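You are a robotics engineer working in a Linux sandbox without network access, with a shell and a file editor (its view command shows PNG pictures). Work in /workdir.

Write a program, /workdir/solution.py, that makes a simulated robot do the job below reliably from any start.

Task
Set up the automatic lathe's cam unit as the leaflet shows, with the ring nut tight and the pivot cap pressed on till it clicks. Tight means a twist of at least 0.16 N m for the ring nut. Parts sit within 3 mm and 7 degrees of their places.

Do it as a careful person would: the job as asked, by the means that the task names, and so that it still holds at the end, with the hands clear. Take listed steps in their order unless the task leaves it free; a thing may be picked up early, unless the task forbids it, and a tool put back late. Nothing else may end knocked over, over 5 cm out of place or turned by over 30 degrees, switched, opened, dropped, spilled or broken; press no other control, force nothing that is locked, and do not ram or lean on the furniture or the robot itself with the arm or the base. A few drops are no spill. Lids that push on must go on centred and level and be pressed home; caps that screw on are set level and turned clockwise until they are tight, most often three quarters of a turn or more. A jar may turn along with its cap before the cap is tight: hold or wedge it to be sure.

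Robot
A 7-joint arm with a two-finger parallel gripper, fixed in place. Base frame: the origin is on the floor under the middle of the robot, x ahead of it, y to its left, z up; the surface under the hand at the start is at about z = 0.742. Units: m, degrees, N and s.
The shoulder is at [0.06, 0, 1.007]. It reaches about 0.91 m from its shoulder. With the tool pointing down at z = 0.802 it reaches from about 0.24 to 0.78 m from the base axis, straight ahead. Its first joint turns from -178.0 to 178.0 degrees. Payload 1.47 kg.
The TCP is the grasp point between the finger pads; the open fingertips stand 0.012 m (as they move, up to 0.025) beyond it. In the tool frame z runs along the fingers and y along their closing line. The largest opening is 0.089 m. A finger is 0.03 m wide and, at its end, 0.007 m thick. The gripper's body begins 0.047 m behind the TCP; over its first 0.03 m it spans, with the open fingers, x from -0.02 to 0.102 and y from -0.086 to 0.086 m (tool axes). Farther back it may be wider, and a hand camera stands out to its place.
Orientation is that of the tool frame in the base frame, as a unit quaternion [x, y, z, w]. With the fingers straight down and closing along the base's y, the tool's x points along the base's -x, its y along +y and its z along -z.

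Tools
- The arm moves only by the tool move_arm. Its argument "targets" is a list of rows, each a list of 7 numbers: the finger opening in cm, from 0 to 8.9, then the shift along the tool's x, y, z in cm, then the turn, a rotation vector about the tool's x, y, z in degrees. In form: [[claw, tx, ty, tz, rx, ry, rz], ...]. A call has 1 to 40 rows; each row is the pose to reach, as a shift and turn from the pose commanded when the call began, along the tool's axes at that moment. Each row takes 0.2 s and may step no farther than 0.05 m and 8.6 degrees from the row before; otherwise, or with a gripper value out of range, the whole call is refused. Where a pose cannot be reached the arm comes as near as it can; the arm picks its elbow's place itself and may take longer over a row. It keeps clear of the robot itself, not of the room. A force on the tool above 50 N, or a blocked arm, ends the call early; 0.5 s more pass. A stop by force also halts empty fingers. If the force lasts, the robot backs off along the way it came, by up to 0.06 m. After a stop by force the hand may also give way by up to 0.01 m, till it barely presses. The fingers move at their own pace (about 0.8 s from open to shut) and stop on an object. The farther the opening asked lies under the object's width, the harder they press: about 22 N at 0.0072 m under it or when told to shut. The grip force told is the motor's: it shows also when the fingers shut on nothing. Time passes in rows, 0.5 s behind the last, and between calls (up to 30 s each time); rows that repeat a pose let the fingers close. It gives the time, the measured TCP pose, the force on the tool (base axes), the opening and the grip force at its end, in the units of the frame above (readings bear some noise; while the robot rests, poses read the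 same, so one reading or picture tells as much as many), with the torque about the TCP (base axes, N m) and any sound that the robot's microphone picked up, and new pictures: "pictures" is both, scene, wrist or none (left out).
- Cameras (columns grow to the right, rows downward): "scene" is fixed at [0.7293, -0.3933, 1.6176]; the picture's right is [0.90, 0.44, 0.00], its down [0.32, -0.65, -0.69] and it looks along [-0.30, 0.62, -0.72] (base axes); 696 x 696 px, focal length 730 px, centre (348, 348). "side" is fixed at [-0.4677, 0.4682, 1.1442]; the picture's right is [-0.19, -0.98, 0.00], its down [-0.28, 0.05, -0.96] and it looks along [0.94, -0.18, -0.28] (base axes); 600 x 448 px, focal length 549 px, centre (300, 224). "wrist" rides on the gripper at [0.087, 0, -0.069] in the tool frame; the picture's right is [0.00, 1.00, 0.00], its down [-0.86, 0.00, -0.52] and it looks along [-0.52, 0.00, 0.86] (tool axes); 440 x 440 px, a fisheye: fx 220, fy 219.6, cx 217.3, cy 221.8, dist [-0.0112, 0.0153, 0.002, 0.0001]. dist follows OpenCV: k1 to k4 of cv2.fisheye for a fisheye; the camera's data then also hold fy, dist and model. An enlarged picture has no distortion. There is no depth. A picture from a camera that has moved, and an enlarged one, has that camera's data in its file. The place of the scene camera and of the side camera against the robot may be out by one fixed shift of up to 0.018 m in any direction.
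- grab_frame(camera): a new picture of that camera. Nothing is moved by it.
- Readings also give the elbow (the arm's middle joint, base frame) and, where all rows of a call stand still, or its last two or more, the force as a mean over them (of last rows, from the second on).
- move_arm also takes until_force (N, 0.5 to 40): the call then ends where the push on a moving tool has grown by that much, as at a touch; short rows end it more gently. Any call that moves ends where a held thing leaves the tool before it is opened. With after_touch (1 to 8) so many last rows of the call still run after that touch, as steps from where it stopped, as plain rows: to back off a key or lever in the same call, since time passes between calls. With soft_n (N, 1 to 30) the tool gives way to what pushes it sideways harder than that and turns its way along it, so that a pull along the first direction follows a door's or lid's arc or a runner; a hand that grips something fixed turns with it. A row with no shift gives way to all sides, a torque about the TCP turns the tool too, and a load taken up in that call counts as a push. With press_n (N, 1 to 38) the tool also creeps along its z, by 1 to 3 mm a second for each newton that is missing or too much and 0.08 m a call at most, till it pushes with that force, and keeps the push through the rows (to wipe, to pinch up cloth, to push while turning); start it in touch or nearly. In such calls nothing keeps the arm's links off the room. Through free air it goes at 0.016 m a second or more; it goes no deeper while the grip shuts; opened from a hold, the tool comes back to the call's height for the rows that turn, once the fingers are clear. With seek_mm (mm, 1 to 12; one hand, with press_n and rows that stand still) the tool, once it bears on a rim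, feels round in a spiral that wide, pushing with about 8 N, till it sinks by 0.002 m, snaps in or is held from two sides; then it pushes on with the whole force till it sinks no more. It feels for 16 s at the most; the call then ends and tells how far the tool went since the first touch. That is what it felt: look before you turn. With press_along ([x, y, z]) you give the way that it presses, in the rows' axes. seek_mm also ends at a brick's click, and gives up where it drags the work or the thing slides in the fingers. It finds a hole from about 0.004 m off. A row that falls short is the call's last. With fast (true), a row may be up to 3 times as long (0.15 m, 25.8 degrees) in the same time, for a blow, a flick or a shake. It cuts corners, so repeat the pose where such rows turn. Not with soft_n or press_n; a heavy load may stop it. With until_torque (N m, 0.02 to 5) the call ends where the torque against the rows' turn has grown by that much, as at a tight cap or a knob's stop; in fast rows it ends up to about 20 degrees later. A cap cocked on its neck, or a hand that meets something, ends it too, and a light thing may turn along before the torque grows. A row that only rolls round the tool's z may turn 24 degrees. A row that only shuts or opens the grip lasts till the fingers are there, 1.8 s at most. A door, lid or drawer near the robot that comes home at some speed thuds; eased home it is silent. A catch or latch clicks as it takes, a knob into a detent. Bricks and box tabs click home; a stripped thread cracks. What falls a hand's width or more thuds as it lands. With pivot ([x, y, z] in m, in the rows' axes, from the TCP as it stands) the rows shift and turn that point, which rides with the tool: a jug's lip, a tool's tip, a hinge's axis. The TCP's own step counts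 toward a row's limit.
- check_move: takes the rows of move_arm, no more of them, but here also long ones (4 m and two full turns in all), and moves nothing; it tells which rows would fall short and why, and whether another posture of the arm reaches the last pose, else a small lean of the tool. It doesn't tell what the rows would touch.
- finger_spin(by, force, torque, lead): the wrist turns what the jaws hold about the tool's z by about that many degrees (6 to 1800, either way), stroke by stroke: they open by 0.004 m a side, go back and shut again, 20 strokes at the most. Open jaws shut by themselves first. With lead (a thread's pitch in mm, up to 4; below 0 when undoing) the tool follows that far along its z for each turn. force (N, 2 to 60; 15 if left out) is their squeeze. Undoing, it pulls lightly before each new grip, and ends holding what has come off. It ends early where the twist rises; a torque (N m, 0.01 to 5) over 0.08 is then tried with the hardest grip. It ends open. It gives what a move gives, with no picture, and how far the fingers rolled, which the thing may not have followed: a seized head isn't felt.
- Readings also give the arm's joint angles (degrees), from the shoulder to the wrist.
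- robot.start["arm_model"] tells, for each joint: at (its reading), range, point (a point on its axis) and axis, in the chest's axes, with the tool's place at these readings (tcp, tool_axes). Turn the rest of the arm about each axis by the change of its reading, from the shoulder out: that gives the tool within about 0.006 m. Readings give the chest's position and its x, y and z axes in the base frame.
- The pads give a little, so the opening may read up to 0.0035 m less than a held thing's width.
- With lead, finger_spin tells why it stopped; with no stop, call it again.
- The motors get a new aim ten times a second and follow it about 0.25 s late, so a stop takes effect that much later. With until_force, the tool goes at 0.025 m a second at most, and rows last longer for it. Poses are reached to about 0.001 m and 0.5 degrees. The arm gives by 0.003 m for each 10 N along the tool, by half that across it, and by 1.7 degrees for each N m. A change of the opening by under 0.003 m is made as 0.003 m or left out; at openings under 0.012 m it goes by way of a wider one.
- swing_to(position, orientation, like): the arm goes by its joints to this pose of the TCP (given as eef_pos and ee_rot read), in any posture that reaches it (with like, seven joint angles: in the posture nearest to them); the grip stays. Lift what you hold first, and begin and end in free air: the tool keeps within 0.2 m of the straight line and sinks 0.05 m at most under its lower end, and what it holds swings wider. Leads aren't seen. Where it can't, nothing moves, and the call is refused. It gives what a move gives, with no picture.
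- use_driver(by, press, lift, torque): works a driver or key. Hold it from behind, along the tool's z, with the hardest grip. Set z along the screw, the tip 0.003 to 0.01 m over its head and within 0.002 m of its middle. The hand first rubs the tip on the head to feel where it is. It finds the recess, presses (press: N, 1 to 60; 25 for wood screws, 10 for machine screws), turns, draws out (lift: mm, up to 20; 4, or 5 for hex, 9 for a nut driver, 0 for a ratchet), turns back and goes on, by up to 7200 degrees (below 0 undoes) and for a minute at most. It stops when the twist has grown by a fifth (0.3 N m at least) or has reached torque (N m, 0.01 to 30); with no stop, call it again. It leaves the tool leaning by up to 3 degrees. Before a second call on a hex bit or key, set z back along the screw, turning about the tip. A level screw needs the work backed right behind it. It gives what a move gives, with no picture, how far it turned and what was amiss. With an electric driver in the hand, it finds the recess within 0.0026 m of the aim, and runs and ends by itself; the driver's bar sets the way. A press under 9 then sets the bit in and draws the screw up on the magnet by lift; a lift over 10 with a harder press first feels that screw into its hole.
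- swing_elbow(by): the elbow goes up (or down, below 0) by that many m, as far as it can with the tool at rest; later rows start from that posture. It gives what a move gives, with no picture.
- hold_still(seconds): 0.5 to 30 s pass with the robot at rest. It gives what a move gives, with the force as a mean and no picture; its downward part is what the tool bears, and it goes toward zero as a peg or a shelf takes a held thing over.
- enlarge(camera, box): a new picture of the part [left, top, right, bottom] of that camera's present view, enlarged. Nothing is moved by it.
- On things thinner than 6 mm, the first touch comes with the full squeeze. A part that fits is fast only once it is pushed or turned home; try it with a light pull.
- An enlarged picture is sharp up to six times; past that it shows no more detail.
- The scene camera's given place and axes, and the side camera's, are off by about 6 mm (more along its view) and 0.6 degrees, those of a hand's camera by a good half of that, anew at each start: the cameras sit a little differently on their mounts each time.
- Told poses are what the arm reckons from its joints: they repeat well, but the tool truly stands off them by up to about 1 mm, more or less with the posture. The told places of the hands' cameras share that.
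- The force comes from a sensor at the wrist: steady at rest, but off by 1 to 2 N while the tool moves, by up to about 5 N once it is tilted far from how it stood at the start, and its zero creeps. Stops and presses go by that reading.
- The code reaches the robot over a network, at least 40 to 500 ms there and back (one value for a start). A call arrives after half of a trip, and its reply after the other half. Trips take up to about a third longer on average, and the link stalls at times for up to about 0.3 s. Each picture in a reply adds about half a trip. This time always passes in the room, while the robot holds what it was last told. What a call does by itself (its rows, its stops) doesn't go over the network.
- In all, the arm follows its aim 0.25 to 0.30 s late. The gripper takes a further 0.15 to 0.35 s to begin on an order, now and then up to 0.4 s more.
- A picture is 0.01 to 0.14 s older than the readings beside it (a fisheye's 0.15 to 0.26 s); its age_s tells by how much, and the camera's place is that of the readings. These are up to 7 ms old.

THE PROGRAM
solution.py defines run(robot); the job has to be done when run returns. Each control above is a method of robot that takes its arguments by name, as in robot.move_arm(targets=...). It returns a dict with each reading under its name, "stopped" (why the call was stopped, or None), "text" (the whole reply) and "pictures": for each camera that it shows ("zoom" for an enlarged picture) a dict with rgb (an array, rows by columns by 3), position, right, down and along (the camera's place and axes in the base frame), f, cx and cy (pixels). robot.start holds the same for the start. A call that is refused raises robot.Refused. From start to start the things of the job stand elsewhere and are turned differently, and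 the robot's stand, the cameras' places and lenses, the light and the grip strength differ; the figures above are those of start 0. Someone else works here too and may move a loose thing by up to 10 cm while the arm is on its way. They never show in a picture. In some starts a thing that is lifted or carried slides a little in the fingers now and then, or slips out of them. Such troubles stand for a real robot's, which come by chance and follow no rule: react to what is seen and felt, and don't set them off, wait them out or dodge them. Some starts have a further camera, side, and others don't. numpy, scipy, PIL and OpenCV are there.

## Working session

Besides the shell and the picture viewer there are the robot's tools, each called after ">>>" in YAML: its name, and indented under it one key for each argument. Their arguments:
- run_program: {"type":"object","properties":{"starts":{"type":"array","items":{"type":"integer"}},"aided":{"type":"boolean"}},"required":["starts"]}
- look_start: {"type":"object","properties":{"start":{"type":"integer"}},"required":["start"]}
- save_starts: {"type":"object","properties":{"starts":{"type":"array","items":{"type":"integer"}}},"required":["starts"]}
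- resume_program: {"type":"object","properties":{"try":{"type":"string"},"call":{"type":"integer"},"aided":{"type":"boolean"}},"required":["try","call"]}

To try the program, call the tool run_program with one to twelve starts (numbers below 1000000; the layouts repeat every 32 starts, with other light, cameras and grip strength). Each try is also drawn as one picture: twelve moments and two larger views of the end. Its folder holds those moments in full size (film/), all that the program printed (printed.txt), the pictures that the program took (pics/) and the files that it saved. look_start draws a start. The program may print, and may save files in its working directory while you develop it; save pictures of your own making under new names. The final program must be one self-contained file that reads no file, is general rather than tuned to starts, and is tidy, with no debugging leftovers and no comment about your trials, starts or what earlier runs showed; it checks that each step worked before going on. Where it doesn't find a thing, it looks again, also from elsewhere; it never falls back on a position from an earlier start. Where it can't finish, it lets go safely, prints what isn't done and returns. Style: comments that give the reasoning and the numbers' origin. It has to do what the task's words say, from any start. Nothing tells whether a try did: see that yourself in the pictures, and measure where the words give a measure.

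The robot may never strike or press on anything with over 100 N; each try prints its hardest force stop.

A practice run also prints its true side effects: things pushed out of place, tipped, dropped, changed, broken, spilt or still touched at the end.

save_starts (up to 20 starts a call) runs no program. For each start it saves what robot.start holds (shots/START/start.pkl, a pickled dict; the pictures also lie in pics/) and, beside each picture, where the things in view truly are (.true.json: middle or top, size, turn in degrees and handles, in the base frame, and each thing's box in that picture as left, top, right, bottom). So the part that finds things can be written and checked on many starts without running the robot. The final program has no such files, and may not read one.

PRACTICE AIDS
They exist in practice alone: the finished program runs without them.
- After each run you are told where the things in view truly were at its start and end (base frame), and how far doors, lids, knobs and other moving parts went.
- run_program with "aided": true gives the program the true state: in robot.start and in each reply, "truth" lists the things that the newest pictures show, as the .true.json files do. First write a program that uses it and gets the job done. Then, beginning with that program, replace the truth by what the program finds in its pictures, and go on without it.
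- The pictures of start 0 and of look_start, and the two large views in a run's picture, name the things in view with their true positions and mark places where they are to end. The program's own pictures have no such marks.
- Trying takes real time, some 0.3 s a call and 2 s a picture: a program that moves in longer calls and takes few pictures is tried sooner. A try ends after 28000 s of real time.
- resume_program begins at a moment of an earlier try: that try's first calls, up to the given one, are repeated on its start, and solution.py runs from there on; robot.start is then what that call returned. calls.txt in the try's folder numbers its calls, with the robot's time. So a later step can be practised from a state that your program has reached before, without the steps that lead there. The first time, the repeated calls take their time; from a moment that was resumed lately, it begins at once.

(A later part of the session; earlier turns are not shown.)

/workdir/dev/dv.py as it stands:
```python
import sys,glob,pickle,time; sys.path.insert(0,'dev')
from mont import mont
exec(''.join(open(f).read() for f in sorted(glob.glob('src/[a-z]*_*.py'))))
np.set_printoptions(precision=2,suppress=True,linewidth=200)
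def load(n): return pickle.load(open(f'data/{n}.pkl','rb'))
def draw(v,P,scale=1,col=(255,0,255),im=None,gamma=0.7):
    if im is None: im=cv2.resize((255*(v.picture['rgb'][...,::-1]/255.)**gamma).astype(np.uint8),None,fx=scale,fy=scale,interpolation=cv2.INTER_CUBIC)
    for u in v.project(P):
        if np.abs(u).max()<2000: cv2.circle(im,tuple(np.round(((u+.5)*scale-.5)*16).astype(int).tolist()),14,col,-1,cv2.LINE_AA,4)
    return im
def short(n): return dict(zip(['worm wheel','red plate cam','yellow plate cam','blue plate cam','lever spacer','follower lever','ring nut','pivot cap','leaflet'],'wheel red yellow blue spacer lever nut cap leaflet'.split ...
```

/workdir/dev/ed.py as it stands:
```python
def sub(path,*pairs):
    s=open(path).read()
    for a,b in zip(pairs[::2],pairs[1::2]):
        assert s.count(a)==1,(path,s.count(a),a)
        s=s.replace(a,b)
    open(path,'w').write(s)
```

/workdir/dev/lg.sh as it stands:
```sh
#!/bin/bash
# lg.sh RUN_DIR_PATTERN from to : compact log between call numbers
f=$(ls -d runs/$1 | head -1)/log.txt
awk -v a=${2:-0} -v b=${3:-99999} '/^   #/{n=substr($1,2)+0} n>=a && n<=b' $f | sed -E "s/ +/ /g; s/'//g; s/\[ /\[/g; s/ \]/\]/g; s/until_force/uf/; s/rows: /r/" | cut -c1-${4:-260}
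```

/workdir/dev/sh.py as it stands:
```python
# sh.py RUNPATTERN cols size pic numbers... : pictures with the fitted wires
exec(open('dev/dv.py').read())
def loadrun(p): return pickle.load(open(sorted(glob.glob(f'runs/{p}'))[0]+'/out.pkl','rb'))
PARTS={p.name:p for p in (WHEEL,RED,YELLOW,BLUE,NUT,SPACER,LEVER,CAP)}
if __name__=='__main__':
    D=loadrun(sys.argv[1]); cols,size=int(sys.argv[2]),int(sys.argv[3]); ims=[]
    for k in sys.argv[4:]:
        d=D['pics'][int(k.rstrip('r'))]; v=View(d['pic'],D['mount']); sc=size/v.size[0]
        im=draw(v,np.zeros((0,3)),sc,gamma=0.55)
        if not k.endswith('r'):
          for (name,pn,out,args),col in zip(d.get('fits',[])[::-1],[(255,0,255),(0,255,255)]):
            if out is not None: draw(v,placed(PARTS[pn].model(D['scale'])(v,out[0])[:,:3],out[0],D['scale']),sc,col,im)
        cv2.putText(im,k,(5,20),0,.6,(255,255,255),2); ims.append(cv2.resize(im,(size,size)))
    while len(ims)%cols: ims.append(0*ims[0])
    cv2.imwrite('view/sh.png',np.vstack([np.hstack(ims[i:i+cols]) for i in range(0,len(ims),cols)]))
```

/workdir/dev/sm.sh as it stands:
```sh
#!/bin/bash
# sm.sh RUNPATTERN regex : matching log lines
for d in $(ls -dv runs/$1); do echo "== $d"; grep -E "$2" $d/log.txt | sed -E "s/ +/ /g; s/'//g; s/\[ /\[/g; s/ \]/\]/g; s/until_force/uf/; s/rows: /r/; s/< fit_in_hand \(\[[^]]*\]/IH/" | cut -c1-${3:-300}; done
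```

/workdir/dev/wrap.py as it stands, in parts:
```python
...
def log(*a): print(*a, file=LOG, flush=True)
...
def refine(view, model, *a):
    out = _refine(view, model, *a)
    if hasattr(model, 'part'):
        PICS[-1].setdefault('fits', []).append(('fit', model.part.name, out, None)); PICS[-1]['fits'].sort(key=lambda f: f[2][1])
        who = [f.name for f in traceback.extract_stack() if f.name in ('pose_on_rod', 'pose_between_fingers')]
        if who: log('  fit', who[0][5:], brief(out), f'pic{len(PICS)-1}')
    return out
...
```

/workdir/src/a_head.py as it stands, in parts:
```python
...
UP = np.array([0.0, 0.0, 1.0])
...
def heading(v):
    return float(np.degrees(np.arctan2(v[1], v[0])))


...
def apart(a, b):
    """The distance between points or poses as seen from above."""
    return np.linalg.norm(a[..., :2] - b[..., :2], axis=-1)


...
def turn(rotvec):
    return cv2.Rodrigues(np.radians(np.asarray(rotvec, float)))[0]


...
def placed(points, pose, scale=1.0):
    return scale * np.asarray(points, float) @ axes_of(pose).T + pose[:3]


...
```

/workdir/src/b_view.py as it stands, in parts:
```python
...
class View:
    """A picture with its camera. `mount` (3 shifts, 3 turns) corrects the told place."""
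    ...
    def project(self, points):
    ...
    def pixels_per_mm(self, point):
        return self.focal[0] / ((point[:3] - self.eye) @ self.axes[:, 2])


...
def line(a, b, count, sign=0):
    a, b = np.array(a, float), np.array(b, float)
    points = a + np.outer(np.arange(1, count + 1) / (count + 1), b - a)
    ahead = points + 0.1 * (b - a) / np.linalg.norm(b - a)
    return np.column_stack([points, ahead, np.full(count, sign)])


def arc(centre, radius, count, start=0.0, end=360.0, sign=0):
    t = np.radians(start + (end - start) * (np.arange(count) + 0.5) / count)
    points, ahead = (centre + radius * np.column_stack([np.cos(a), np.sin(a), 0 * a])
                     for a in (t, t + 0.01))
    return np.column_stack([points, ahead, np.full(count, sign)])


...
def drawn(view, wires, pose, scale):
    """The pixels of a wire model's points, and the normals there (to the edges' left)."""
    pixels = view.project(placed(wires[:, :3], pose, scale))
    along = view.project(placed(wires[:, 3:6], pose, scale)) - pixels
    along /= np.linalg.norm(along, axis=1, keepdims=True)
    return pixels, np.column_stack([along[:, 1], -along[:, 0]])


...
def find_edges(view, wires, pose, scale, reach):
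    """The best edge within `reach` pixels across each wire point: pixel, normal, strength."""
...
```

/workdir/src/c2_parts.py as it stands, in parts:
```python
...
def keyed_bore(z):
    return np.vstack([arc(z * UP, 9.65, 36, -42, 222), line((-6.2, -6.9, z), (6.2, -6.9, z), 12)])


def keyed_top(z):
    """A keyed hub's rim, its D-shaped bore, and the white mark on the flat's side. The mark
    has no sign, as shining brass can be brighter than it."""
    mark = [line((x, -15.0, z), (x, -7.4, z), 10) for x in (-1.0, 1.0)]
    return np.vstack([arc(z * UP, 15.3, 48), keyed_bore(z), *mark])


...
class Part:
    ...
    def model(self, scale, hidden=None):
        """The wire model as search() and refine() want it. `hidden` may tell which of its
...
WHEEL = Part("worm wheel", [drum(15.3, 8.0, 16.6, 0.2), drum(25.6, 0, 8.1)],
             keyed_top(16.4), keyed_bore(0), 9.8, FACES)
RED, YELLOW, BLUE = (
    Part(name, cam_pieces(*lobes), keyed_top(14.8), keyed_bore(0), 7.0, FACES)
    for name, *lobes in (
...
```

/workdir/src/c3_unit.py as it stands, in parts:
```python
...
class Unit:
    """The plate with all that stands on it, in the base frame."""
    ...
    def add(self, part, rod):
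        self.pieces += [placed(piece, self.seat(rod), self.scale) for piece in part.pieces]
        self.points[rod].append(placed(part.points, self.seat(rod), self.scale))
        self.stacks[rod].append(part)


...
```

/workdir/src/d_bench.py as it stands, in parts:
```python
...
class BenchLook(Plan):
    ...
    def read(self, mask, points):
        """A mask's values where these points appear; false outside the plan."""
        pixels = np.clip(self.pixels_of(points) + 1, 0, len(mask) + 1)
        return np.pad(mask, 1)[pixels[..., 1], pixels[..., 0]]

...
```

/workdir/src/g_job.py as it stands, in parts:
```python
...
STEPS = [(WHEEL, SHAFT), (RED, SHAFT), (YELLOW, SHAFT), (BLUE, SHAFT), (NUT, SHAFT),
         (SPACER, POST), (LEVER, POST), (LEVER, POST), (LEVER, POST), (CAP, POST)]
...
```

```bash
cd /workdir && dev/sm.sh '019_start12' '^[<>!]|SLIP|TURNED|UNIT|fit on_rod' 180 | head -70
```

```text
== runs/019_start12
< look yellow cam[-253. 32.], ring nut[-284. -195.] pic7
< look blue cam[-71. -118.], red cam[23. -170.], ?[146. -33.], worm wheel[-80. 66.] pic8
< look red cam[22. -170.], lever spacer[143. -33.], pivot cap[185. 8.], follower lever[169. -156.] pic9
< look pivot cap[186. 9.], follower lever[304. -152.], follower lever[280. -68.] pic10
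> do_step worm wheel
> put_on worm wheel None
< look worm wheel[-80. 68.], yellow cam[-254. 32.] pic11
< examine ([383.08 573.17 739.12 -3.78 -0.01 0.02] 0.79 worm wheel)
< find (worm wheel[-80. 68.] [383.08 573.17 739.12 -3.78 -0.01 0.02])
> approach G([383.1 573.2 773.4 86.2 0. 0.],30.9)
< pick [-0.31 -0.14 -34.71 -89.78 0. 0.]
< held_now [0.08 0.26 -34.71 -89.78 0. 0.]
! put_on Retry(it is not in the fingers) #54
SLIP worm wheel from [-30. -4. 110.] to [-145. -1. 8.] tilt 180 #59
< look blue cam[-72. -118.], red cam[22. -169.], lever spacer[144. -34.] pic16
< look blue cam[-71. -118.], red cam[22. -169.], worm wheel[-145. 1.] pic17
 fit on_rod ([388.89 468.6 756.97 312.94 -0.35 -0.36] 0.06) pic18
 fit on_rod ([386.22 469.95 772.65 640.46 0.54 -2.42] 0.34) pic19
< pose_on_rod None
> put_on worm wheel None
< look worm wheel[-145. -1.], yellow cam[-254. 32.] pic20
< examine ([289.15 574.93 755.93 293.24 0.03 180.02] 0.76 worm wheel)
< find (worm wheel[-145. -1.] [289.15 574.93 755.93 293.24 0.03 180.02])
> approach G([297.6 575.4 767.7 363.2 35. 0.],51.9)
! approach Retry(the way to it is blocked) #76
< look blue cam[-71. -119.], red cam[22. -170.], worm wheel[-147. -1.], yellow cam[-254. 32.] pic22
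< look blue cam[-71. -118.], worm wheel[-144. 0.], yellow cam[-254. 32.] pic23
> put_on worm wheel None
< look worm wheel[-145. -1.], yellow cam[-254. 32.] pic24
< examine ([289.18 574.7 755.92 124.46 -0.05 179.94] 0.74 worm wheel)
< find (worm wheel[-145. -1.] [289.18 574.7 755.92 124.46 -0.05 179.94])
> approach G([297.7 575.4 767.7 364.5 35. 0.],51.8)
! approach Retry(the way to it is blocked) #94
< look blue cam[-71. -119.], red cam[22. -169.], worm wheel[-147. -1.], yellow cam[-255. 33.] pic26
< look blue cam[-70. -117.], worm wheel[-144. 1.], yellow cam[-253. 33.] pic27
> put_on worm wheel None
< look worm wheel[-145. -1.], yellow cam[-253. 32.] pic28
< examine ([289.47 574.73 755.92 124.47 -0.03 179.94] 0.79 worm wheel)
< find (worm wheel[-145. -1.] [289.47 574.73 755.92 124.47 -0.03 179.94])
> approach G([298. 575.4 767.7 364.5 35. 0.],51.8)
! approach Retry(the way to it is blocked) #112
< look blue cam[-71. -118.], red cam[22. -169.], worm wheel[-147. -1.], yellow cam[-254. 32.] pic30
< look blue cam[-71. -118.], worm wheel[-144. 1.], yellow cam[-253. 33.] pic31
> put_on worm wheel None
< look worm wheel[-144. 1.], yellow cam[-253. 32.], ring nut[-285. -195.] pic32
< look worm wheel[-144. -2.], yellow cam[-253. 31.] pic33
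< look ring nut[-284. -196.] pic34
< look blue cam[-71. -118.], red cam[22. -170.], lever spacer[146. -33.] pic35
< look red cam[22. -169.], pivot cap[185. 8.], lever spacer[143. -33.], follower lever[169. -156.] pic36
< look pivot cap[184. 11.], worm wheel[-148. -2.] pic37
< look pivot cap[186. 9.], follower lever[306. -151.], follower lever[279. -68.] pic38
< look pic39
< look pic40
< look blue cam[-71. -117.], red cam[23. -169.], ?[145. -31.] pic41
< look blue cam[-71. -118.], pivot cap[186. 9.], lever spacer[143. -34.], follower lever[275. -65.] pic42
< look red cam[22. -169.], pivot cap[184. 7.], lever spacer[143. -33.], follower lever[167. -159.] pic43
< look blue cam[-70. -117.], pivot cap[186. 9.], lever spacer[143. -34.], follower lever[298. -152.], follower lever[275. -64.] pic44
< examine ([463.59 341. 739.11 2.17 0.01 -0.01] 0.92 lever spacer)
< look worm wheel[-145. -0.], yellow cam[-254. 32.] pic46
< examine ([289.27 574.67 755.92 124.2 -0.05 179.92] 0.78 worm wheel)
< find (worm wheel[-145. -0.] [289.27 574.67 755.92 124.2 -0.05 179.92])
> approach G([297.8 575.3 767.7 364.2 35. 0.],51.8)
! approach Retry(the way to it is blocked) #174
< look blue cam[-71. -119.], red cam[22. -170.], worm wheel[-147. -1.], yellow cam[-255. 31.] pic48
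< look blue cam[-71. -118.], worm wheel[-144. 0.], yellow cam[-253. 32.] pic49
> put_on worm wheel None
< look worm wheel[-143. 1.], yellow cam[-253. 32.], ring nut[-284. -195.] pic50
< look worm wheel[-144. -2.], yellow cam[-253. 32.] pic51
< look ring nut[-284. -195.] pic52
```

```bash
cd /workdir && dev/lg.sh '019_start12' 68 80; dev/sm.sh '019_start12' '^!|SLIP|TURNED|approach|turn_up|find' 180 | sed -n '18,70p'
```

```text
 #69 t117.4 swing {} [345.4 310.6 904.6] F [0.1 0. 0.1] T [0. 0.02 0.] gap 88.7/0 q3,7 1,-86 
> put_on worm wheel None
 #70 t120.1 move_ {r9} [272.2 528.3 894.3] F [-0.1 -0.4 -0.1] T [0.06 -0.02 0.01] gap 88.7/0 q3,7 8,2 
 err [0.01 -0.69 0.19 -0.2 0.22 -0.13] True
 #71 t121.4 hold_ {} [271.1 529. 894.5] F [0.15 -0.18 -0.04] T [0.03 0.01 0.01] gap 88.7/0 q3,7 8,2 
< look worm wheel[-145. -1.], yellow cam[-254. 32.] pic20
 #73 t123.6 move_ {r3} [305.8 615.4 894.2] F [-0.1 0. 0.3] T [0.02 -0.01 0.] gap 88.7/0 q3,7 7,3 
 err [-0.02 -0.08 0.09 0.05 0.22 -0.13] True
 #74 t125.0 hold_ {} [305.8 615.3 894.2] F [0.03 -0.26 -0.32] T [0.04 0.01 0.01] gap 88.7/0 q3,7 7,3 
< examine ([289.15 574.93 755.93 293.24 0.03 180.02] 0.76 worm wheel)
< find (worm wheel[-145. -1.] [289.15 574.93 755.93 293.24 0.03 180.02])
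> approach G([297.6 575.4 767.7 363.2 35. 0.],51.9)
 #76 t129.3 move_ {r10} [300.8 591.9 894.] F [0. -0.1 -0.8] T [0.01 0.02 0.01] gap 66.0/0 q3,7 6,34 {out of reach, approached as far as the arm can: row 6 (row 6: the arm is stretched; short by 0.001 m and 4.0 degrees)}
 err [3.42 16.28 2.25 28.17 -11.78 -16.47] False
! approach Retry(the way to it is blocked) #76
 #77 t131.1 move_ {r2} [300.6 591.7 893.9] F [-0.07 -0.22 -0.7] T [0.02 0.02 0.01] gap 74.1/0 q3,7 6,34 
 #78 t132.4 move_ {r3} [300.5 591.7 895.8] F [-0.1 0.1 -1.] T [-0.03 0.01 0.02] gap 74.1/0 q3,7 6,34 {out of reach, approached as far as the arm can: row 1 (row 1: the arm is stretched; short by 0.013 m and 0.0 degrees)}
 err [-0.93 -0. -28.42 0.14 0.01 -0.02] False
 #79 t134.2 move_ {r3} [300.6 592. 896.3] F [-0.2 0.1 -0.4] T [0. -0.04 0.02] gap 74.1/0 q3,7 8,38 
 err [-0.63 0.2 0.8 -0.01 0.01 0.36] True
 #80 t136.6 move_ {r7} [300.3 591.7 954.7] F [-0.3 -0.1 -0.4] T [0.02 -0.04 0.01] gap 88.7/0 q3,7 -1,90 
 err [-0.69 -0.79 0.59 -0.1 -0.2 0.16] True
 #112 t193.6 move_ {r10} [301.3 592.7 894.3] F [0.3 0.1 -0.5] T [-0.02 0.05 0.01] gap 66.0/0 q3,7 -8,30 {out of reach, approached as far as the arm can: row 6 (row 6: the arm is st
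! approach Retry(the way to it is blocked) #112
 #114 t196.5 move_ {r4} [301.5 592.7 896.4] F [0. -0.1 -0.4] T [0.02 0.03 0.02] gap 74.1/0 q3,7 -8,29 {out of reach, approached as far as the arm can: row 1 (row 1: the arm is stre
< find (worm wheel[-145. -0.] [289.27 574.67 755.92 124.2 -0.05 179.92])
> approach G([297.8 575.3 767.7 364.2 35. 0.],51.8)
 #174 t303.5 move_ {r10} [302.1 594.3 893.7] F [-0.1 0. -0.8] T [-0.01 0.02 0.03] gap 65.7/0 q3,7 -10,28 {out of reach, approached as far as the arm can: row 6 (row 6: the arm is s
! approach Retry(the way to it is blocked) #174
 #176 t306.4 move_ {r4} [303. 593.8 897.2] F [0. 0.2 -0.6] T [-0.02 0.03 0.03] gap 74.1/0 q3,7 -10,28 {out of reach, approached as far as the arm can: row 1 (row 1: the arm is stre
< find (worm wheel[-145. -1.] [289.46 575.02 755.92 124.45 -0.06 179.92])
> approach G([297.9 574.2 767.7 354.5 35. 0.],51.9)
> turn_up worm wheel [289.46 575.02 755.92 124.45 -0.06 179.92]
 #247 t440.2 move_ {r17} [337.1 546.1 828.4] F [0.2 0.2 -2.3] T [-0.01 0.08 0.06] gap 51.5/27 q3,7 3,42 {out of reach, approached as far as the arm can: row 3 (row 3: the arm is st
! turn_up Retry(the way is blocked) #247
 #249 t443.6 move_ {r6} [337. 546.4 830.] F [0. 0.3 -0.3] T [-0.02 0.05 0.06] gap 59.2/0 q3,7 3,42 {out of reach, approached as far as the arm can: row 1 (row 1: the arm is stretch
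< find (worm wheel[-97. 9.] [328.9 546.08 755.92 143.71 -0.02 179.93])
> approach G([322. 551.1 767.7 143.7 35. 0.],51.8)
> turn_up worm wheel [328.9 546.08 755.92 143.71 -0.02 179.93]
! turn_up Retry(it is not in the fingers) #269
SLIP worm wheel from [-106. 8. 22.] to [-98. 9. 8.] tilt 180 #275
< find (worm wheel[-98. 10.] [329.28 547.56 755.92 142.75 -0.01 179.92])
> approach G([322.5 552.7 767.7 142.8 35. 0.],51.8)
> turn_up worm wheel [329.28 547.56 755.92 142.75 -0.01 179.92]
 #292 t530.5 move_ {r20} [309.1 555.7 797.] F [-0.8 0.7 -2.3] T [-0.08 -0.09 0.08] gap 51.5/26 q3,7 7,-37 {out of reach, approached as far as the arm can: row 5 (row 5: the arm is 
! turn_up Retry(the way is blocked) #292
 #294 t533.2 move_ {r8} [307.4 556.2 798.6] F [-0.5 0.5 -0.5] T [-0.07 -0.06 0.05] gap 59.2/0 q3,7 7,-37 {out of reach, approached as far as the arm can: row 1 (row 1: the arm is s
< find (worm wheel[-119. -18.] [294.5 544.33 755.93 110.74 -0.04 179.96])
> approach G([287.9 549.7 767.7 140.7 35. 0.],51.8)
> turn_up worm wheel [294.5 544.33 755.93 110.74 -0.04 179.96]
! turn_up Retry("it couldnt be turned up") #316
SLIP worm wheel from [165. 71. 32.] to [180. 75. 8.] tilt 180 #321
< find (worm wheel[179. 75.] [567.33 390.08 755.92 105.45 -0.03 179.93])
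> approach G([574.3 385.3 767.7 325.4 35. 0.],51.9)
 #333 t608.8 move_ {r11} [593.5 407.4 893.4] F [-0.2 0.2 -0.2] T [-0.02 0. 0.04] gap 65.1/0 q3,7 10,20 {out of reach, approached as far as the arm can: row 4 (row 4: the arm is str
! approach Retry(the way to it is blocked) #333
 #335 t611.6 move_ {r3} [593.1 407.3 897.1] F [-0.1 0.4 -0.3] T [-0.05 0.01 0.05] gap 73.2/0 q3,7 10,20 {out of reach, approached as far as the arm can: row 1 (row 1: the arm is st
< find (worm wheel[179. 76.] [567.17 390.16 755.93 105.19 -0.02 179.95])
> approach G([574.2 385.3 767.7 325.2 35. 0.],51.9)
 #351 t640.4 move_ {r11} [593.5 408.2 893.] F [-0.2 0.5 -0.2] T [-0.06 0. 0.05] gap 66.0/0 q3,7 -14,16 {out of reach, approached as far as the arm can: row 4 (row 4: the arm is str
! approach Retry(the way to it is blocked) #351
 #353 t643.1 move_ {r3} [593.2 407.4 896.1] F [-0.2 0.2 0.1] T [-0.02 0. 0.03] gap 74.1/0 q3,7 -14,16 {out of reach, approached as far as the arm can: row 1 (row 1: the arm is stre
< find (worm wheel[179. 75.] [567.42 390.13 755.92 105.42 -0.02 179.94])
> approach G([574.4 385.3 767.7 325.4 35. 0.],51.9)
 #369 t672.2 move_ {r11} [593.5 406.7 893.2] F [-0.1 0.1 -0.1] T [0. 0.01 0.03] gap 66.0/0 q3,7 -10,16 {out of reach, approached as far as the arm can: row 4 (row 4: the arm is str
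! approach Retry(the way to it is blocked) #369
 #371 t675.0 move_ {r3} [593.2 406.8 896.3] F [-0.2 0.1 -0.2] T [0. 0. 0.04] gap 74.1/0 q3,7 -9,16 {out of reach, approached as far as the arm can: row 1 (row 1: the arm is stretch
< find (worm wheel[179. 75.] [567.24 390.32 755.92 105.5 -0.03 179.92])
> approach G([574.2 385.5 767.7 325.5 35. 0.],51.9)
 #428 t775.5 move_ {r11} [593.5 407.7 894.1] F [-0.4 0.5 -0.1] T [-0.07 -0.05 0.05] gap 66.0/0 q3,7 -16,15 {out of reach, approached as far as the arm can: row 4 (row 4: the arm is
! approach Retry(the way to it is blocked) #428
 #430 t778.3 move_ {r3} [592.8 407.1 896.1] F [-0.3 0.3 -0.4] T [-0.04 -0.02 0.04] gap 74.1/0 q3,7 -16,15 {out of reach, approached as far as the arm can: row 1 (row 1: the arm is 
< find (worm wheel[179. 76.] [567.21 390.26 755.93 105.42 -0.01 179.95])
> approach G([574.2 385.4 767.7 325.4 35. 0.],51.9)
 #493 t891.6 move_ {r11} [593.6 408.1 893.5] F [0.1 0.6 0.1] T [-0.06 0.01 0.04] gap 66.0/0 q3,7 -17,14 {out of reach, approached as far as the arm can: row 4 (row 4: the arm is st
```

```bash
cd /workdir && dev/lg.sh '019_start12' 262 270; echo; dev/lg.sh '019_start12' 309 318; dev/lg.sh '019_start12' 50 55;  dev/sm.sh '019_start12' '^!|SLIP|TURNED' 180 | grep -v "#.*move"
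```

```text
 #262 t467.3 move_ {r3} [348.6 585.2 893.6] F [-0.2 0.3 0.1] T [-0.03 0. 0.03] gap 88.7/0 q3,7 -8,-3 
 err [-0.3 0.21 -0.51 0.12 0.35 0.08] True
 #263 t468.6 hold_ {} [348.8 584.9 893.5] F [-0.19 0.33 -0.02] T [-0.03 0. 0.03] gap 88.7/0 q3,7 -8,-3 
< examine ([328.9 546.08 755.92 143.71 -0.02 179.93] 0.77 worm wheel)
< find (worm wheel[-97. 9.] [328.9 546.08 755.92 143.71 -0.02 179.93])
> approach G([322. 551.1 767.7 143.7 35. 0.],51.8)
 #265 t474.0 move_ {r11} [322.3 550.9 894.] F [0. 0.5 -0.2] T [-0.03 0. 0.] gap 66.0/0 q3,7 -7,-60 
 err [-0.21 0.03 -0.29 -0.06 -0.03 0.2] True
 #266 t476.5 move_ {r7} [322.5 550.7 797.3] F [-0.5 0.8 -0.1] T [-0.06 -0.05 0.] gap 66.0/0 q3,7 -6,-55 
 err [-0.27 0.07 -0.7 0.03 0.08 0.13] True
 #267 t479.4 move_ {uf: 5, r10} [321.8 550.8 767.] F [-0.5 0.7 0.1] T [-0.04 -0.02 0.01] gap 66.0/0 q3,7 -6,-53 
 err [0.41 0.41 -0.58 0.03 0.08 0.13] True
 #268 t481.3 move_ {r2} [321.8 550.9 767.4] F [-0.46 0.78 0.17] T [0. -0.03 0.03] gap 51.5/27 q3,7 -6,-53 
> turn_up worm wheel [328.9 546.08 755.92 143.71 -0.02 179.93]
 #269 t483.1 move_ {uf: 15, r6} [322.2 551.2 791.2] F [-0.8 0.7 -0.4] T [-0.07 -0.09 0.02] gap 40.0/0 q3,7 -6,-54 {stopped: stopped in row 6: the held thing left the tool}
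 err [2.96 -0.15 -4.37 0.03 0.08 0.13] False
! turn_up Retry(it is not in the fingers) #269
 #270 t484.8 move_ {r2} [322.1 551.2 791.4] F [-0.71 0.79 -0.24] T [-0.07 -0.07 0.01] gap 48.0/0 q3,7 -6,-54 

 #310 t563.0 move_ {r11} [287.8 549.6 894.3] F [-0.5 0.5 -0.5] T [-0.04 -0.06 0.01] gap 66.0/0 q3,7 16,-50 
 err [-0.1 0.16 0.16 0.4 0.13 -0.04] True
 #311 t565.4 move_ {r7} [288. 549.3 797.4] F [-0.4 0.7 -0.6] T [-0.08 -0.05 0.01] gap 66.0/0 q3,7 15,-44 
 err [-0.09 0.27 -0.45 0.28 0.22 -0.05] True
 #312 t568.3 move_ {uf: 5, r10} [287.9 549.5 767.2] F [-0.5 0.5 -0.3] T [-0.04 -0.06 0.03] gap 66.0/0 q3,7 14,-42 
 err [0.19 0.17 -0.5 0.29 0.12 -0.01] True
 #313 t570.1 move_ {r2} [287.8 549.7 767.2] F [-0.48 0.69 -0.16] T [-0.06 -0.03 0.02] gap 51.5/27 q3,7 14,-42 
> turn_up worm wheel [294.5 544.33 755.93 110.74 -0.04 179.96]
 #314 t572.6 move_ {uf: 15, r7} [288.4 549.2 797.6] F [-0.5 0.4 -2.1] T [-0.03 -0.05 0.03] gap 51.5/27 q3,7 15,-44 
 err [-0.15 0.09 -1.02 0.29 0.12 -0.01] True
 #315 t576.7 move_ {r16} [554.3 396.3 796.8] F [-0.6 0.9 -1.9] T [-0.07 -0.04 0.02] gap 51.5/27 q3,7 7,-57 
 err [0.26 -0.39 0.8 -0.04 -0.22 -0.15] True
 #316 t578.6 move_ {r15} [553.6 396.3 801.4] F [0. 0.4 -0.1] T [-0.02 0.04 0.03] gap 40.0/0 q3,7 23,-80 {stopped: stopped in row 5: the held thing left the tool}
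 err [-14.93 0.16 -2.41 2.2 83. 2.01] False
! turn_up Retry("it couldnt be turned up") #316
 #317 t580.3 move_ {r2} [552.9 396.2 801.1] F [-0.12 0.33 -0.07] T [-0.04 0.02 0.03] gap 48.0/0 q3,7 23,-80 
 #318 t582.8 move_ {r8} [554.2 395.3 894.] F [0. 0.1 -0.3] T [-0.01 0.04 0.03] gap 48.0/0 q3,7 25,-82 
 err [-0.12 0.05 -0.11 -0. 0.05 0.1] True
 #50 t84.1 move_ {uf: 15, r6} [382.8 573. 802.7] F [0.2 0.1 -2.] T [-0.01 0.02 0.01] gap 30.7/27 q3,7 23,-15 
 err [-0.52 0.36 -0.22 -0.23 -0.01 -0.16] True
 #51 t86.0 move_ {r5} [302. 541. 802.5] F [0.6 0.2 -1.8] T [0. 0.05 0.02] gap 30.7/27 q3,7 20,22 
 err [0.23 -0.81 -0.42 -0.01 0.26 -0.25] True
 #52 t87.3 hold_ {} [301.3 541.4 803.2] F [-0.23 -0.16 -1.63] T [0.02 -0.03 0.01] gap 30.7/27 q3,7 20,22 
 fit between_fingers ([301.05 541.29 768.19 -35.68 0.03 0.05] 0.91) pic15
 fit between_fingers ([301.05 541.29 768.19 -35.68 0.03 0.05] 0.91) pic15
< held_now [0.08 0.26 -34.71 -89.78 0. 0.]
 #54 t90.0 move_ {r6} [365.2 487.5 879.6] F [-0.2 0. -0.3] T [0. -0.02 0.] gap 19.2/0 q3,7 19,18 {stopped: stopped in row 5: the held thing left the tool}
 err [-4.33 30.32 -0.38 2.92 -0.11 -0.04] False
! put_on Retry(it is not in the fingers) #54
 #55 t91.7 move_ {r2} [365.3 487.4 879.6] F [-0.06 0.08 -0.24] T [-0.01 -0.02 0.] gap 27.3/0 q3,7 19,18 
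== runs/019_start12
! put_on Retry(it is not in the fingers) #54
SLIP worm wheel from [-30. -4. 110.] to [-145. -1. 8.] tilt 180 #59
! approach Retry(the way to it is blocked) #76
! approach Retry(the way to it is blocked) #94
! approach Retry(the way to it is blocked) #112
! approach Retry(the way to it is blocked) #174
! turn_up Retry(the way is blocked) #247
! turn_up Retry(it is not in the fingers) #269
SLIP worm wheel from [-106. 8. 22.] to [-98. 9. 8.] tilt 180 #275
! turn_up Retry(the way is blocked) #292
! turn_up Retry("it couldnt be turned up") #316
SLIP worm wheel from [165. 71. 32.] to [180. 75. 8.] tilt 180 #321
! approach Retry(the way to it is blocked) #333
! approach Retry(the way to it is blocked) #351
! approach Retry(the way to it is blocked) #369
! approach Retry(the way to it is blocked) #428
! approach Retry(the way to it is blocked) #493
! approach Retry(the way to it is blocked) #555
! approach Retry(the way to it is blocked) #629
! do_step Failure("the worm wheel wont go on") #639
```

```bash
cd /workdir && awk '/do_step ring nut/{p=1} /do_step lever spacer/{p=0} p' runs/019_start8/log.txt | sed -E "s/ +/ /g; s/'//g; s/\[ /\[/g; s/ \]/\]/g" | grep -v "^ err" | cut -c1-330 | sed -n '14,70p'
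```

```text
 #224 t351.4 hold_ {} [726. 189.8 807.] F [-0.15 -0.22 0.27] T [0.06 0. 0.] gap 44.4/0 q3,7 9,0 
 fit between_fingers ([726.23 189.59 748.16 0.03 0.05 -0.02] 1.00) pic51
 fit between_fingers ([726.23 189.59 748.16 0.03 0.05 -0.02] 1.00) pic51
 #226 t354.2 move_ {until_force: 5, rows: 10} [726.3 189.6 776.2] F [-0.1 -0.4 0.3] T [0.06 -0.01 -0.01] gap 44.4/0 q3,7 8,0 
 #227 t355.9 move_ {rows: 2} [726.3 189.6 776.2] F [-0.12 -0.34 0.34] T [0.05 0.02 -0.01] gap 29.5/27 q3,7 8,0 
 #228 t357.0 hold_ {} [726.3 189.6 776.2] F [-0.13 -0.27 0.41] T [0.04 -0.01 -0.01] gap 29.5/26 q3,7 8,0 
 fit between_fingers ([726.38 189.89 748.18 -1.54 0.12 -0.04] 0.98) pic52
 fit between_fingers ([726.38 189.89 748.18 -1.54 0.12 -0.04] 0.98) pic52
< pick [0.19 0.36 -28.02 -19.76 0. 0.]
 #230 t359.2 move_ {until_force: 15, rows: 6} [726.7 189.9 805.3] F [-0.1 -0.2 -0.3] T [0.02 -0.01 -0.01] gap 29.5/26 q3,7 9,0 
 #231 t361.2 move_ {rows: 7} [654. 286.6 805.6] F [-0.1 -0.4 -0.4] T [0.05 0. -0.01] gap 29.5/27 q3,7 10,6 
 #232 t362.3 hold_ {} [653.7 286.9 805.] F [-0.04 -0.35 -0.4] T [0.02 0.03 -0.01] gap 29.5/26 q3,7 11,7 
 fit between_fingers ([653.65 286.88 777.11 5.13 0.68 -0.26] 0.98) pic53
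 fit between_fingers ([653.65 286.88 777.11 5.13 0.68 -0.26] 0.98) pic53
< held_now [-0.11 -0.01 -28.02 -19.76 0. 0.]
 #234 t363.9 move_ {until_force: 15, rows: 3} [653.1 287.5 817.2] F [-0.1 -0.2 -0.6] T [0.04 0.02 -0.02] gap 29.5/27 q3,7 11,6 
 #235 t365.7 move_ {rows: 6} [644.4 185.9 881.7] F [-0.2 -0.3 -0.4] T [0.05 -0.01 -0.02] gap 29.5/27 q3,7 9,5 
> thread ring nut
 #236 t368.0 move_ {until_force: 6, rows: 8} [644.8 184.8 866.6] F [0. -0.1 -1.2] T [-0.02 0. -0.02] gap 29.5/27 q3,7 9,5 
< thread True
< put_on True
> tighten [644.54 184.83 829.24 275.83 0. 0.] 840.24
 #237 t369.4 move_ {rows: 2} [645. 185. 867.1] F [-0.23 -0.38 0.07] T [0.02 0.01 0.] gap 38.9/0 q3,7 9,5 
 #238 t372.1 move_ {rows: 10} [644.6 185. 868.2] F [-0.2 -0.2 0.3] T [0.04 -0.02 -0.02] gap 38.9/0 q3,7 22,-62 
 #239 t414.1 finge {by: 720, force: 15, torque: 0.25, lead: 1.5} [644.4 184.6 866.] F [-0.2 -0.26 0.31] T [0.04 0.01 -0.02] gap 44.9/0 q3,7 -12,105 {fingers rolled: 720.0, strokes: 5}
 #240 t465.6 finge {by: 720, force: 15, torque: 0.25, lead: 1.5} [644.4 184.7 864.1] F [-0.22 -0.34 0.34] T [0.08 -0.02 -0.01] gap 44.9/0 q3,7 -12,105 {fingers rolled: 720.0, strokes: 5}
 #241 t512.3 finge {by: 720, force: 15, torque: 0.25, lead: 1.5} [644.4 184.3 863.4] F [-0.01 -0.52 0.37] T [0.06 0.01 -0.02] gap 44.9/0 q3,7 1,36 {stopped: the twist at the wrist rose to the torque asked for, fingers rolled: 499.0, strokes: 5}
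 #242 t546.1 finge {by: -360, force: 15, lead: -1.5} [644.2 184.7 865.1] F [0.11 -0.6 0.38] T [0.1 0.03 -0.02] gap 44.9/0 q3,7 32,-131 {fingers rolled: -360.0, strokes: 4}
 #243 t574.1 finge {by: 720, force: 15, torque: 0.25, lead: 1.5} [644.4 184.6 864.6] F [-0.16 -0.55 0.35] T [0.06 0. -0.02] gap 45.1/0 q3,7 12,-27 {stopped: the twist at the wrist rose to the torque asked for, fingers rolled: 337.0, strokes: 4}
 #244 t620.2 finge {by: -360, force: 15, lead: -1.5} [644.8 184.7 866.7] F [0.12 -0.39 0.22] T [0.07 0.02 -0.02] gap 45.6/0 q3,7 12,-28 {fingers rolled: -360.0, strokes: 5}
 #245 t648.0 finge {by: 720, force: 15, torque: 0.25, lead: 1.5} [644.2 185.5 865.7] F [-0.24 -0.33 0.27] T [0.04 0.01 -0.02] gap 44.9/0 q3,7 -7,74 {stopped: the twist at the wrist rose to the torque asked for, fingers rolled: 329.0, strokes: 4}
 #246 t681.5 finge {by: -360, force: 15, lead: -1.5} [644.7 184.9 866.9] F [0.01 -0.4 0.2] T [0.07 -0.01 -0.02] gap 44.9/0 q3,7 24,-94 {fingers rolled: -360.0, strokes: 4}
 #247 t718.9 finge {by: 720, force: 15, torque: 0.25, lead: 1.5} [644.9 184.4 866.8] F [0.22 -0.34 0.32] T [0.04 0.04 -0.02] gap 44.9/0 q3,7 1,30 {stopped: the twist at the wrist rose to the torque asked for, fingers rolled: 362.0, strokes: 5}
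 #248 t752.7 finge {by: -360, force: 15, lead: -1.5} [644.8 185. 867.9] F [-0.15 -0.42 0.28] T [0.05 -0.02 -0.01] gap 44.9/0 q3,7 33,-136 {fingers rolled: -360.0, strokes: 4}
 #249 t789.5 finge {by: 720, force: 15, torque: 0.25, lead: 1.5} [645.6 185. 867.2] F [0.08 -0.25 0.45] T [0.03 -0.02 -0.02] gap 44.9/0 q3,7 9,-12 {stopped: the twist at the wrist rose to the torque asked for, fingers rolled: 350.0, strokes: 5}
 #250 t833.9 finge {by: -360, force: 15, lead: -1.5} [644.8 184.5 868.8] F [0.11 -0.32 0.18] T [0.05 0.03 -0.02] gap 44.9/0 q3,7 8,-12 {fingers rolled: -360.0, strokes: 5}
 #251 t865.5 finge {by: 720, force: 15, torque: 0.25, lead: 1.5} [644.5 184.8 871.7] F [0.49 -0.4 2.09] T [0.06 0.06 -0.01] gap 0.0/22 q3,7 -8,76 {stopped: the grip shut on nothing, fingers rolled: 319.0, strokes: 3}
 #252 t867.6 finge {by: -360, force: 15, lead: -1.5} [644.6 184.7 871.6] F [0.18 -0.19 0.62] T [0.01 0.05 -0.01] gap 0.0/22 q3,7 -8,76 {stopped: the jaws are shut, and hold nothing, fingers rolled: 0.0, strokes: 0}
! tighten Retry("it doesnt come tight") #252
 #253 t869.3 move_ {rows: 2} [644.6 184.7 871.7] F [0.1 -0.29 0.73] T [0.04 0.02 -0.01] gap 7.9/0 q3,7 -8,76 
 #254 t870.5 move_ {rows: 3} [646.1 183.5 903.] F [0.4 -0.4 0.2] T [0.06 0.07 -0.02] gap 7.9/0 q3,7 -8,76 
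 #255 t872.1 move_ {rows: 2} [645.4 183.6 963.4] F [0.1 -0.3 0.5] T [0.05 0.03 -0.01] gap 88.8/0 q3,7 -10,87 
 #256 t873.2 hold_ {} [645.4 183.6 963.4] F [0.17 -0.26 0.41] T [0.02 0.04 -0.01] gap 88.8/0 q3,7 -10,87 
< look lever spacer[47. 138.] pic54
 #258 t878.1 move_ {rows: 20} [645.8 183.3 963.2] F [0.3 -0.3 0.5] T [0.04 0.03 -0.01] gap 88.8/0 q3,7 14,-62 
 #259 t879.4 move_ {rows: 3} [644.9 183.6 963.] F [0.3 -0.3 0.3] T [0.04 0.06 -0.02] gap 88.8/0 q3,7 18,-84 
 #260 t880.5 hold_ {} [645.4 183.9 963.2] F [0.31 -0.24 0.3] T [0.04 0.04 -0.02] gap 88.8/0 q3,7 18,-84 
< look lever spacer[47. 139.] pic55
 #262 t882.4 move_ {rows: 5} [513.6 85.7 903.] F [0.2 -0.3 0.4] T [0.04 0.04 -0.02] gap 88.8/0 q3,7 16,-85 
 #263 t883.5 hold_ {} [513.9 85.8 903.1] F [0.1 -0.21 0.42] T [0.04 0.02 -0.01] gap 88.8/0 q3,7 16,-84 
 fit on_rod ([644.41 184.84 829.63 278.2 -0.41 -0.02] 0.96) pic56
< pose_on_rod [644.41 184.84 829.63 278.2 -0.41 -0.02]
 #265 t884.8 swing {} [513.9 86. 913.] F [0.1 -0.3 0.] T [0.04 0.02 -0.02] gap 88.8/0 q3,7 16,-85 
> tighten [644.54 184.83 829.24 275.83 0. 0.] 829.63
 #266 t886.6 move_ {rows: 2} [514. 86.1 913.] F [0.16 -0.3 0.22] T [0.03 0.02 -0.02] gap 38.4/0 q3,7 16,-85 
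 #267 t890.3 move_ {rows: 15} [644.5 185.1 857.5] F [0.4 -0.4 0.5] T [0.06 0.07 -0.02] gap 38.4/0 q3,7 15,-64 
 #268 t903.7 finge {by: 720, force: 15, torque: 0.25, lead: 1.5} [644.5 185. 857.4] F [0.23 -0.21 0.38] T [0.03 0.04 -0.01] gap 44.9/0 q3,7 11,-39 {stopped: the twist at the wrist rose to the torque asked for, fingers rolled: 20.0, strokes: 2}
```

```bash
cd /workdir && cat > /tmp/e.py <<'EOF'
import sys; sys.path.insert(0,'dev')
from ed import sub
sub('src/c2_parts.py',
'''def keyed_top(z):
    """A keyed hub's rim, its D-shaped bore, and the white mark on the flat's side. The mark
    has no sign, as shining brass can be brighter than it."""
    mark = [line((x, -15.0, z), (x, -7.4, z), 10) for x in (-1.0, 1.0)]
    return np.vstack([arc(z * UP, 15.3, 48), keyed_bore(z), *mark])
''','''def keyed_top(z, rim_points):
    """A keyed hub's rim (faint where brass meets brass), its D-shaped bore, and the white
    mark on the flat's side. The mark has no sign, as shining brass can be brighter than it."""
    mark = [line((x, -15.0, z), (x, -7.4, z), 10) for x in (-1.0, 1.0)]
    return np.vstack([arc(z * UP, 15.3, rim_points), keyed_bore(z), *mark])
''',
'keyed_top(16.4)','keyed_top(16.4, 12)','keyed_top(14.8)','keyed_top(14.8, 48)')
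EOF
python /tmp/e.py; cat > dev/onrod.py <<'EOF'
exec(open('dev/sh.py').read().split("if __name__")[0])
import re,collections
R=collections.defaultdict(list)
for pat in sys.argv[1:]:
  for d in sorted(glob.glob(f'runs/{pat}')):
    D=pickle.load(open(d+'/out.pkl','rb')); u=Unit(D['unit'],D['scale'])
    for k,txt in enumerate(open(d+'/log.txt').read().split('> do_step')[1:]):
        m=re.findall(r'fit on_rod .* pic(\d+)\n< pose_on_rod \[',txt)
        if not m: break
        v=View(D['pics'][int(m[-1])]['pic'],D['mount'])
        def ev(part,rod):
            seat=u.seat(rod)
            def behind(points):
                ahead, aside, _ = ((points - seat[:3]) @ turn(heading(v.eye - seat[:3]) * UP)).T
                return (ahead < 0) & (np.abs(aside) < rod.radius + 1)
            p,s=refine(v,part.model(u.scale,behind),seat,u.scale,np.array([0.3,0.3,1,5,.3,.3]))
            return s,p[2]-seat[2],apart(p,seat)
        R[STEPS[k][0].name,'+'].append(ev(*STEPS[k])); u.add(*STEPS[k])
        if k<9: R[STEPS[k+1][0].name,'-'].append(ev(*STEPS[k+1]))
for k in sorted(R): a=np.array(R[k]); print(k,len(a),'share',np.percentile(a[:,0],[0,50,100]),'dz',np.percentile(a[:,1],[0,50,100]),'dxy',a[:,2].max().round(2))
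EOF
python dev/onrod.py '01[89]*'
```

```text
('blue cam', '+') 7 share [0.91 0.96 0.97] dz [-0.07  0.06  0.68] dxy 0.98
('blue cam', '-') 7 share [0.17 0.21 0.23] dz [-1.28  0.53  0.97] dxy 0.29
('follower lever', '+') 21 share [0.75 0.89 0.97] dz [-1.01 -0.34  0.27] dxy 0.99
('follower lever', '-') 21 share [0.11 0.27 0.43] dz [-0.69  0.32  1.32] dxy 0.89
('lever spacer', '+') 7 share [0.53 0.65 0.89] dz [-1.01 -0.33  0.18] dxy 1.0
('lever spacer', '-') 7 share [0.   0.   0.26] dz [0.   0.   0.34] dxy 0.37
('pivot cap', '+') 7 share [0.98 0.98 1.  ] dz [-0.14  0.39  0.76] dxy 0.79
('pivot cap', '-') 7 share [0.35 0.42 0.53] dz [-1.47 -0.44 -0.27] dxy 0.86
('red cam', '+') 7 share [0.9  0.95 0.98] dz [0.44 0.66 0.88] dxy 0.64
('red cam', '-') 7 share [0.13 0.16 0.26] dz [-0.87 -0.28  0.4 ] dxy 0.5
('ring nut', '+') 7 share [0.81 0.9  0.93] dz [-0.23  0.38  0.54] dxy 0.93
('ring nut', '-') 7 share [0.07 0.13 0.17] dz [-1.31  0.04  1.13] dxy 0.27
('worm wheel', '+') 7 share [0.68 0.73 0.76] dz [0.05 0.88 1.14] dxy 0.53
('yellow cam', '+') 7 share [0.91 0.94 0.96] dz [-0.23  0.16  0.8 ] dxy 0.76
('yellow cam', '-') 7 share [0.13 0.17 0.25] dz [-1.38 -0.4   0.07] dxy 0.57
```

```bash
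cd /workdir && cat > /tmp/v.py <<'EOF'
exec(open('dev/sh.py').read().split("if __name__")[0])
import re
ims=[]
for d in sorted(glob.glob('runs/01[89]*')):
    D=pickle.load(open(d+'/out.pkl','rb')); u=Unit(D['unit'],D['scale'])
    for k,txt in enumerate(open(d+'/log.txt').read().split('> do_step')[1:]):
        m=re.findall(r'fit on_rod .* pic(\d+)\n< pose_on_rod \[',txt)
        if not m: break
        part,rod=STEPS[k]; seat=u.seat(rod)
        if k==5 or (k==0 and len(ims)<5):
            v=View(D['pics'][int(m[-1])]['pic'],D['mount'])
            def behind(points):
                ahead, aside, _ = ((points - seat[:3]) @ turn(heading(v.eye - seat[:3]) * UP)).T
                return (ahead < 0) & (np.abs(aside) < rod.radius + 1)
            mo=part.model(u.scale,behind)
            p,s=refine(v,mo,seat,u.scale,np.array([0.3,0.3,1,5,.3,.3]))
            w=mo(v,p); reach=max(1.5,.4*v.pixels_per_mm(p)); px,_,st=find_edges(v,w,p,u.scale,reach); miss=np.linalg.norm(px-drawn(v,w,p,u.scale)[0],axis=1); ok=(st>.02)&(miss<.7*reach)
            im=draw(v,placed(w[ok,:3],p,u.scale),2,(0,200,0),gamma=1); draw(v,placed(w[~ok,:3],p,u.scale),2,(0,0,255),im)
            c=(2*v.project(p[:3]+8*UP)).astype(int); h=200 if k else 400
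            ims.append(cv2.resize(im[c[1]-h:c[1]+h,c[0]-h:c[0]+h],(330,330)))
        u.add(part,rod)
ims=ims[:8]
cv2.imwrite('view/sh.png',np.vstack([np.hstack(ims[i:i+4]) for i in (0,4)]))
EOF
python /tmp/v.py
```

```text
Traceback (most recent call last):
  File "/tmp/v.py", line 20, in <module>
    ims.append(cv2.resize(im[c[1]-h:c[1]+h,c[0]-h:c[0]+h],(330,330)))
               ~~~~~~~~~~^^^^^^^^^^^^^^^^^^^^^^^^^^^^^^^^^^^^^^^^^^^
cv2.error: OpenCV(4.12.0) /io/opencv/modules/imgproc/src/resize.cpp:4208: error: (-215:Assertion failed) !ssize.empty() in function 'resize'
```

View /workdir/view/sh.png

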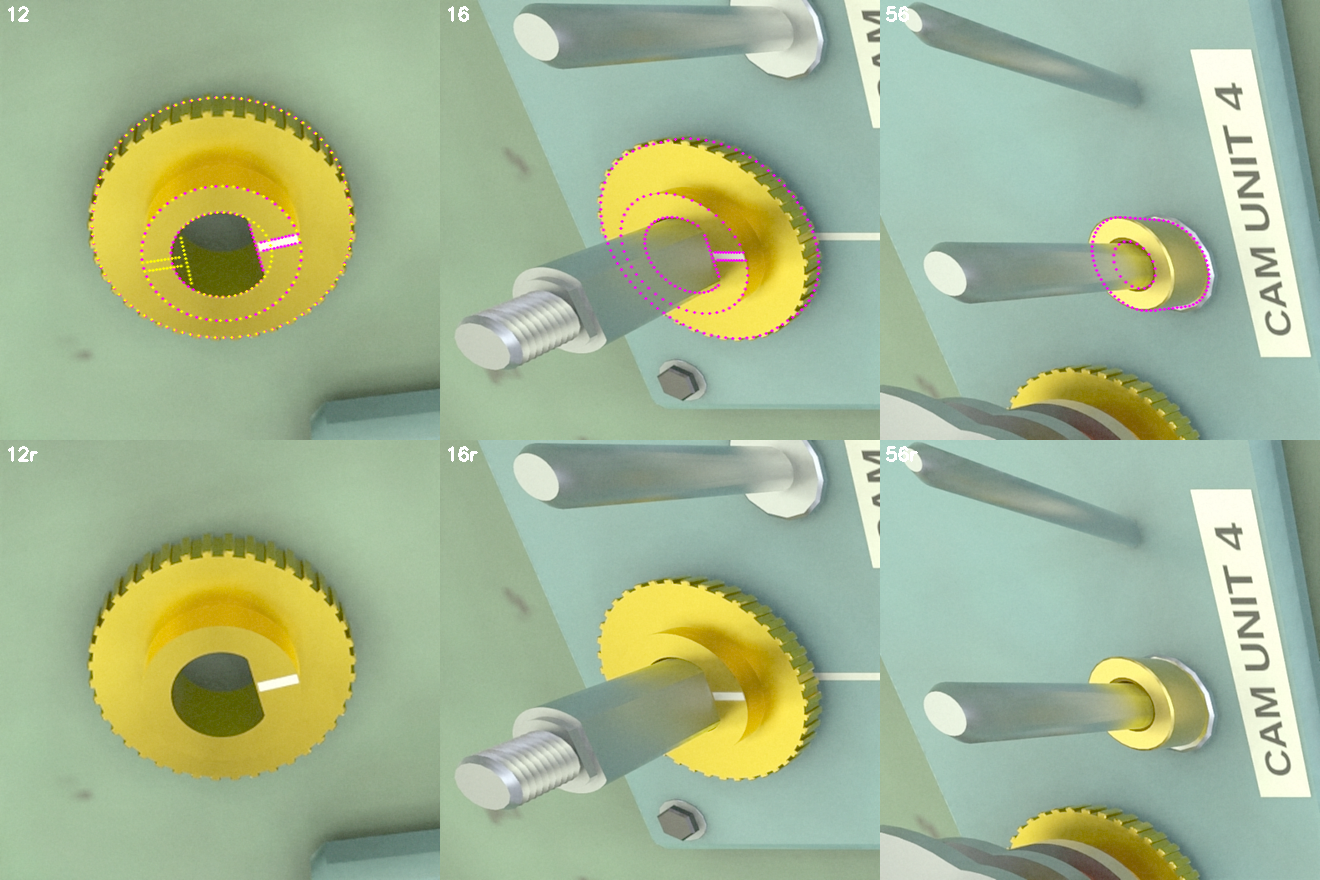

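```bash
cd /workdir && sed -i 's/im\[c\[1\]-h:c\[1\]+h,c\[0\]-h:c\[0\]+h\]/im[max(c[1]-h,0):c[1]+h,max(c[0]-h,0):c[0]+h]/' /tmp/v.py && python /tmp/v.py
```

```text
(no output)
```

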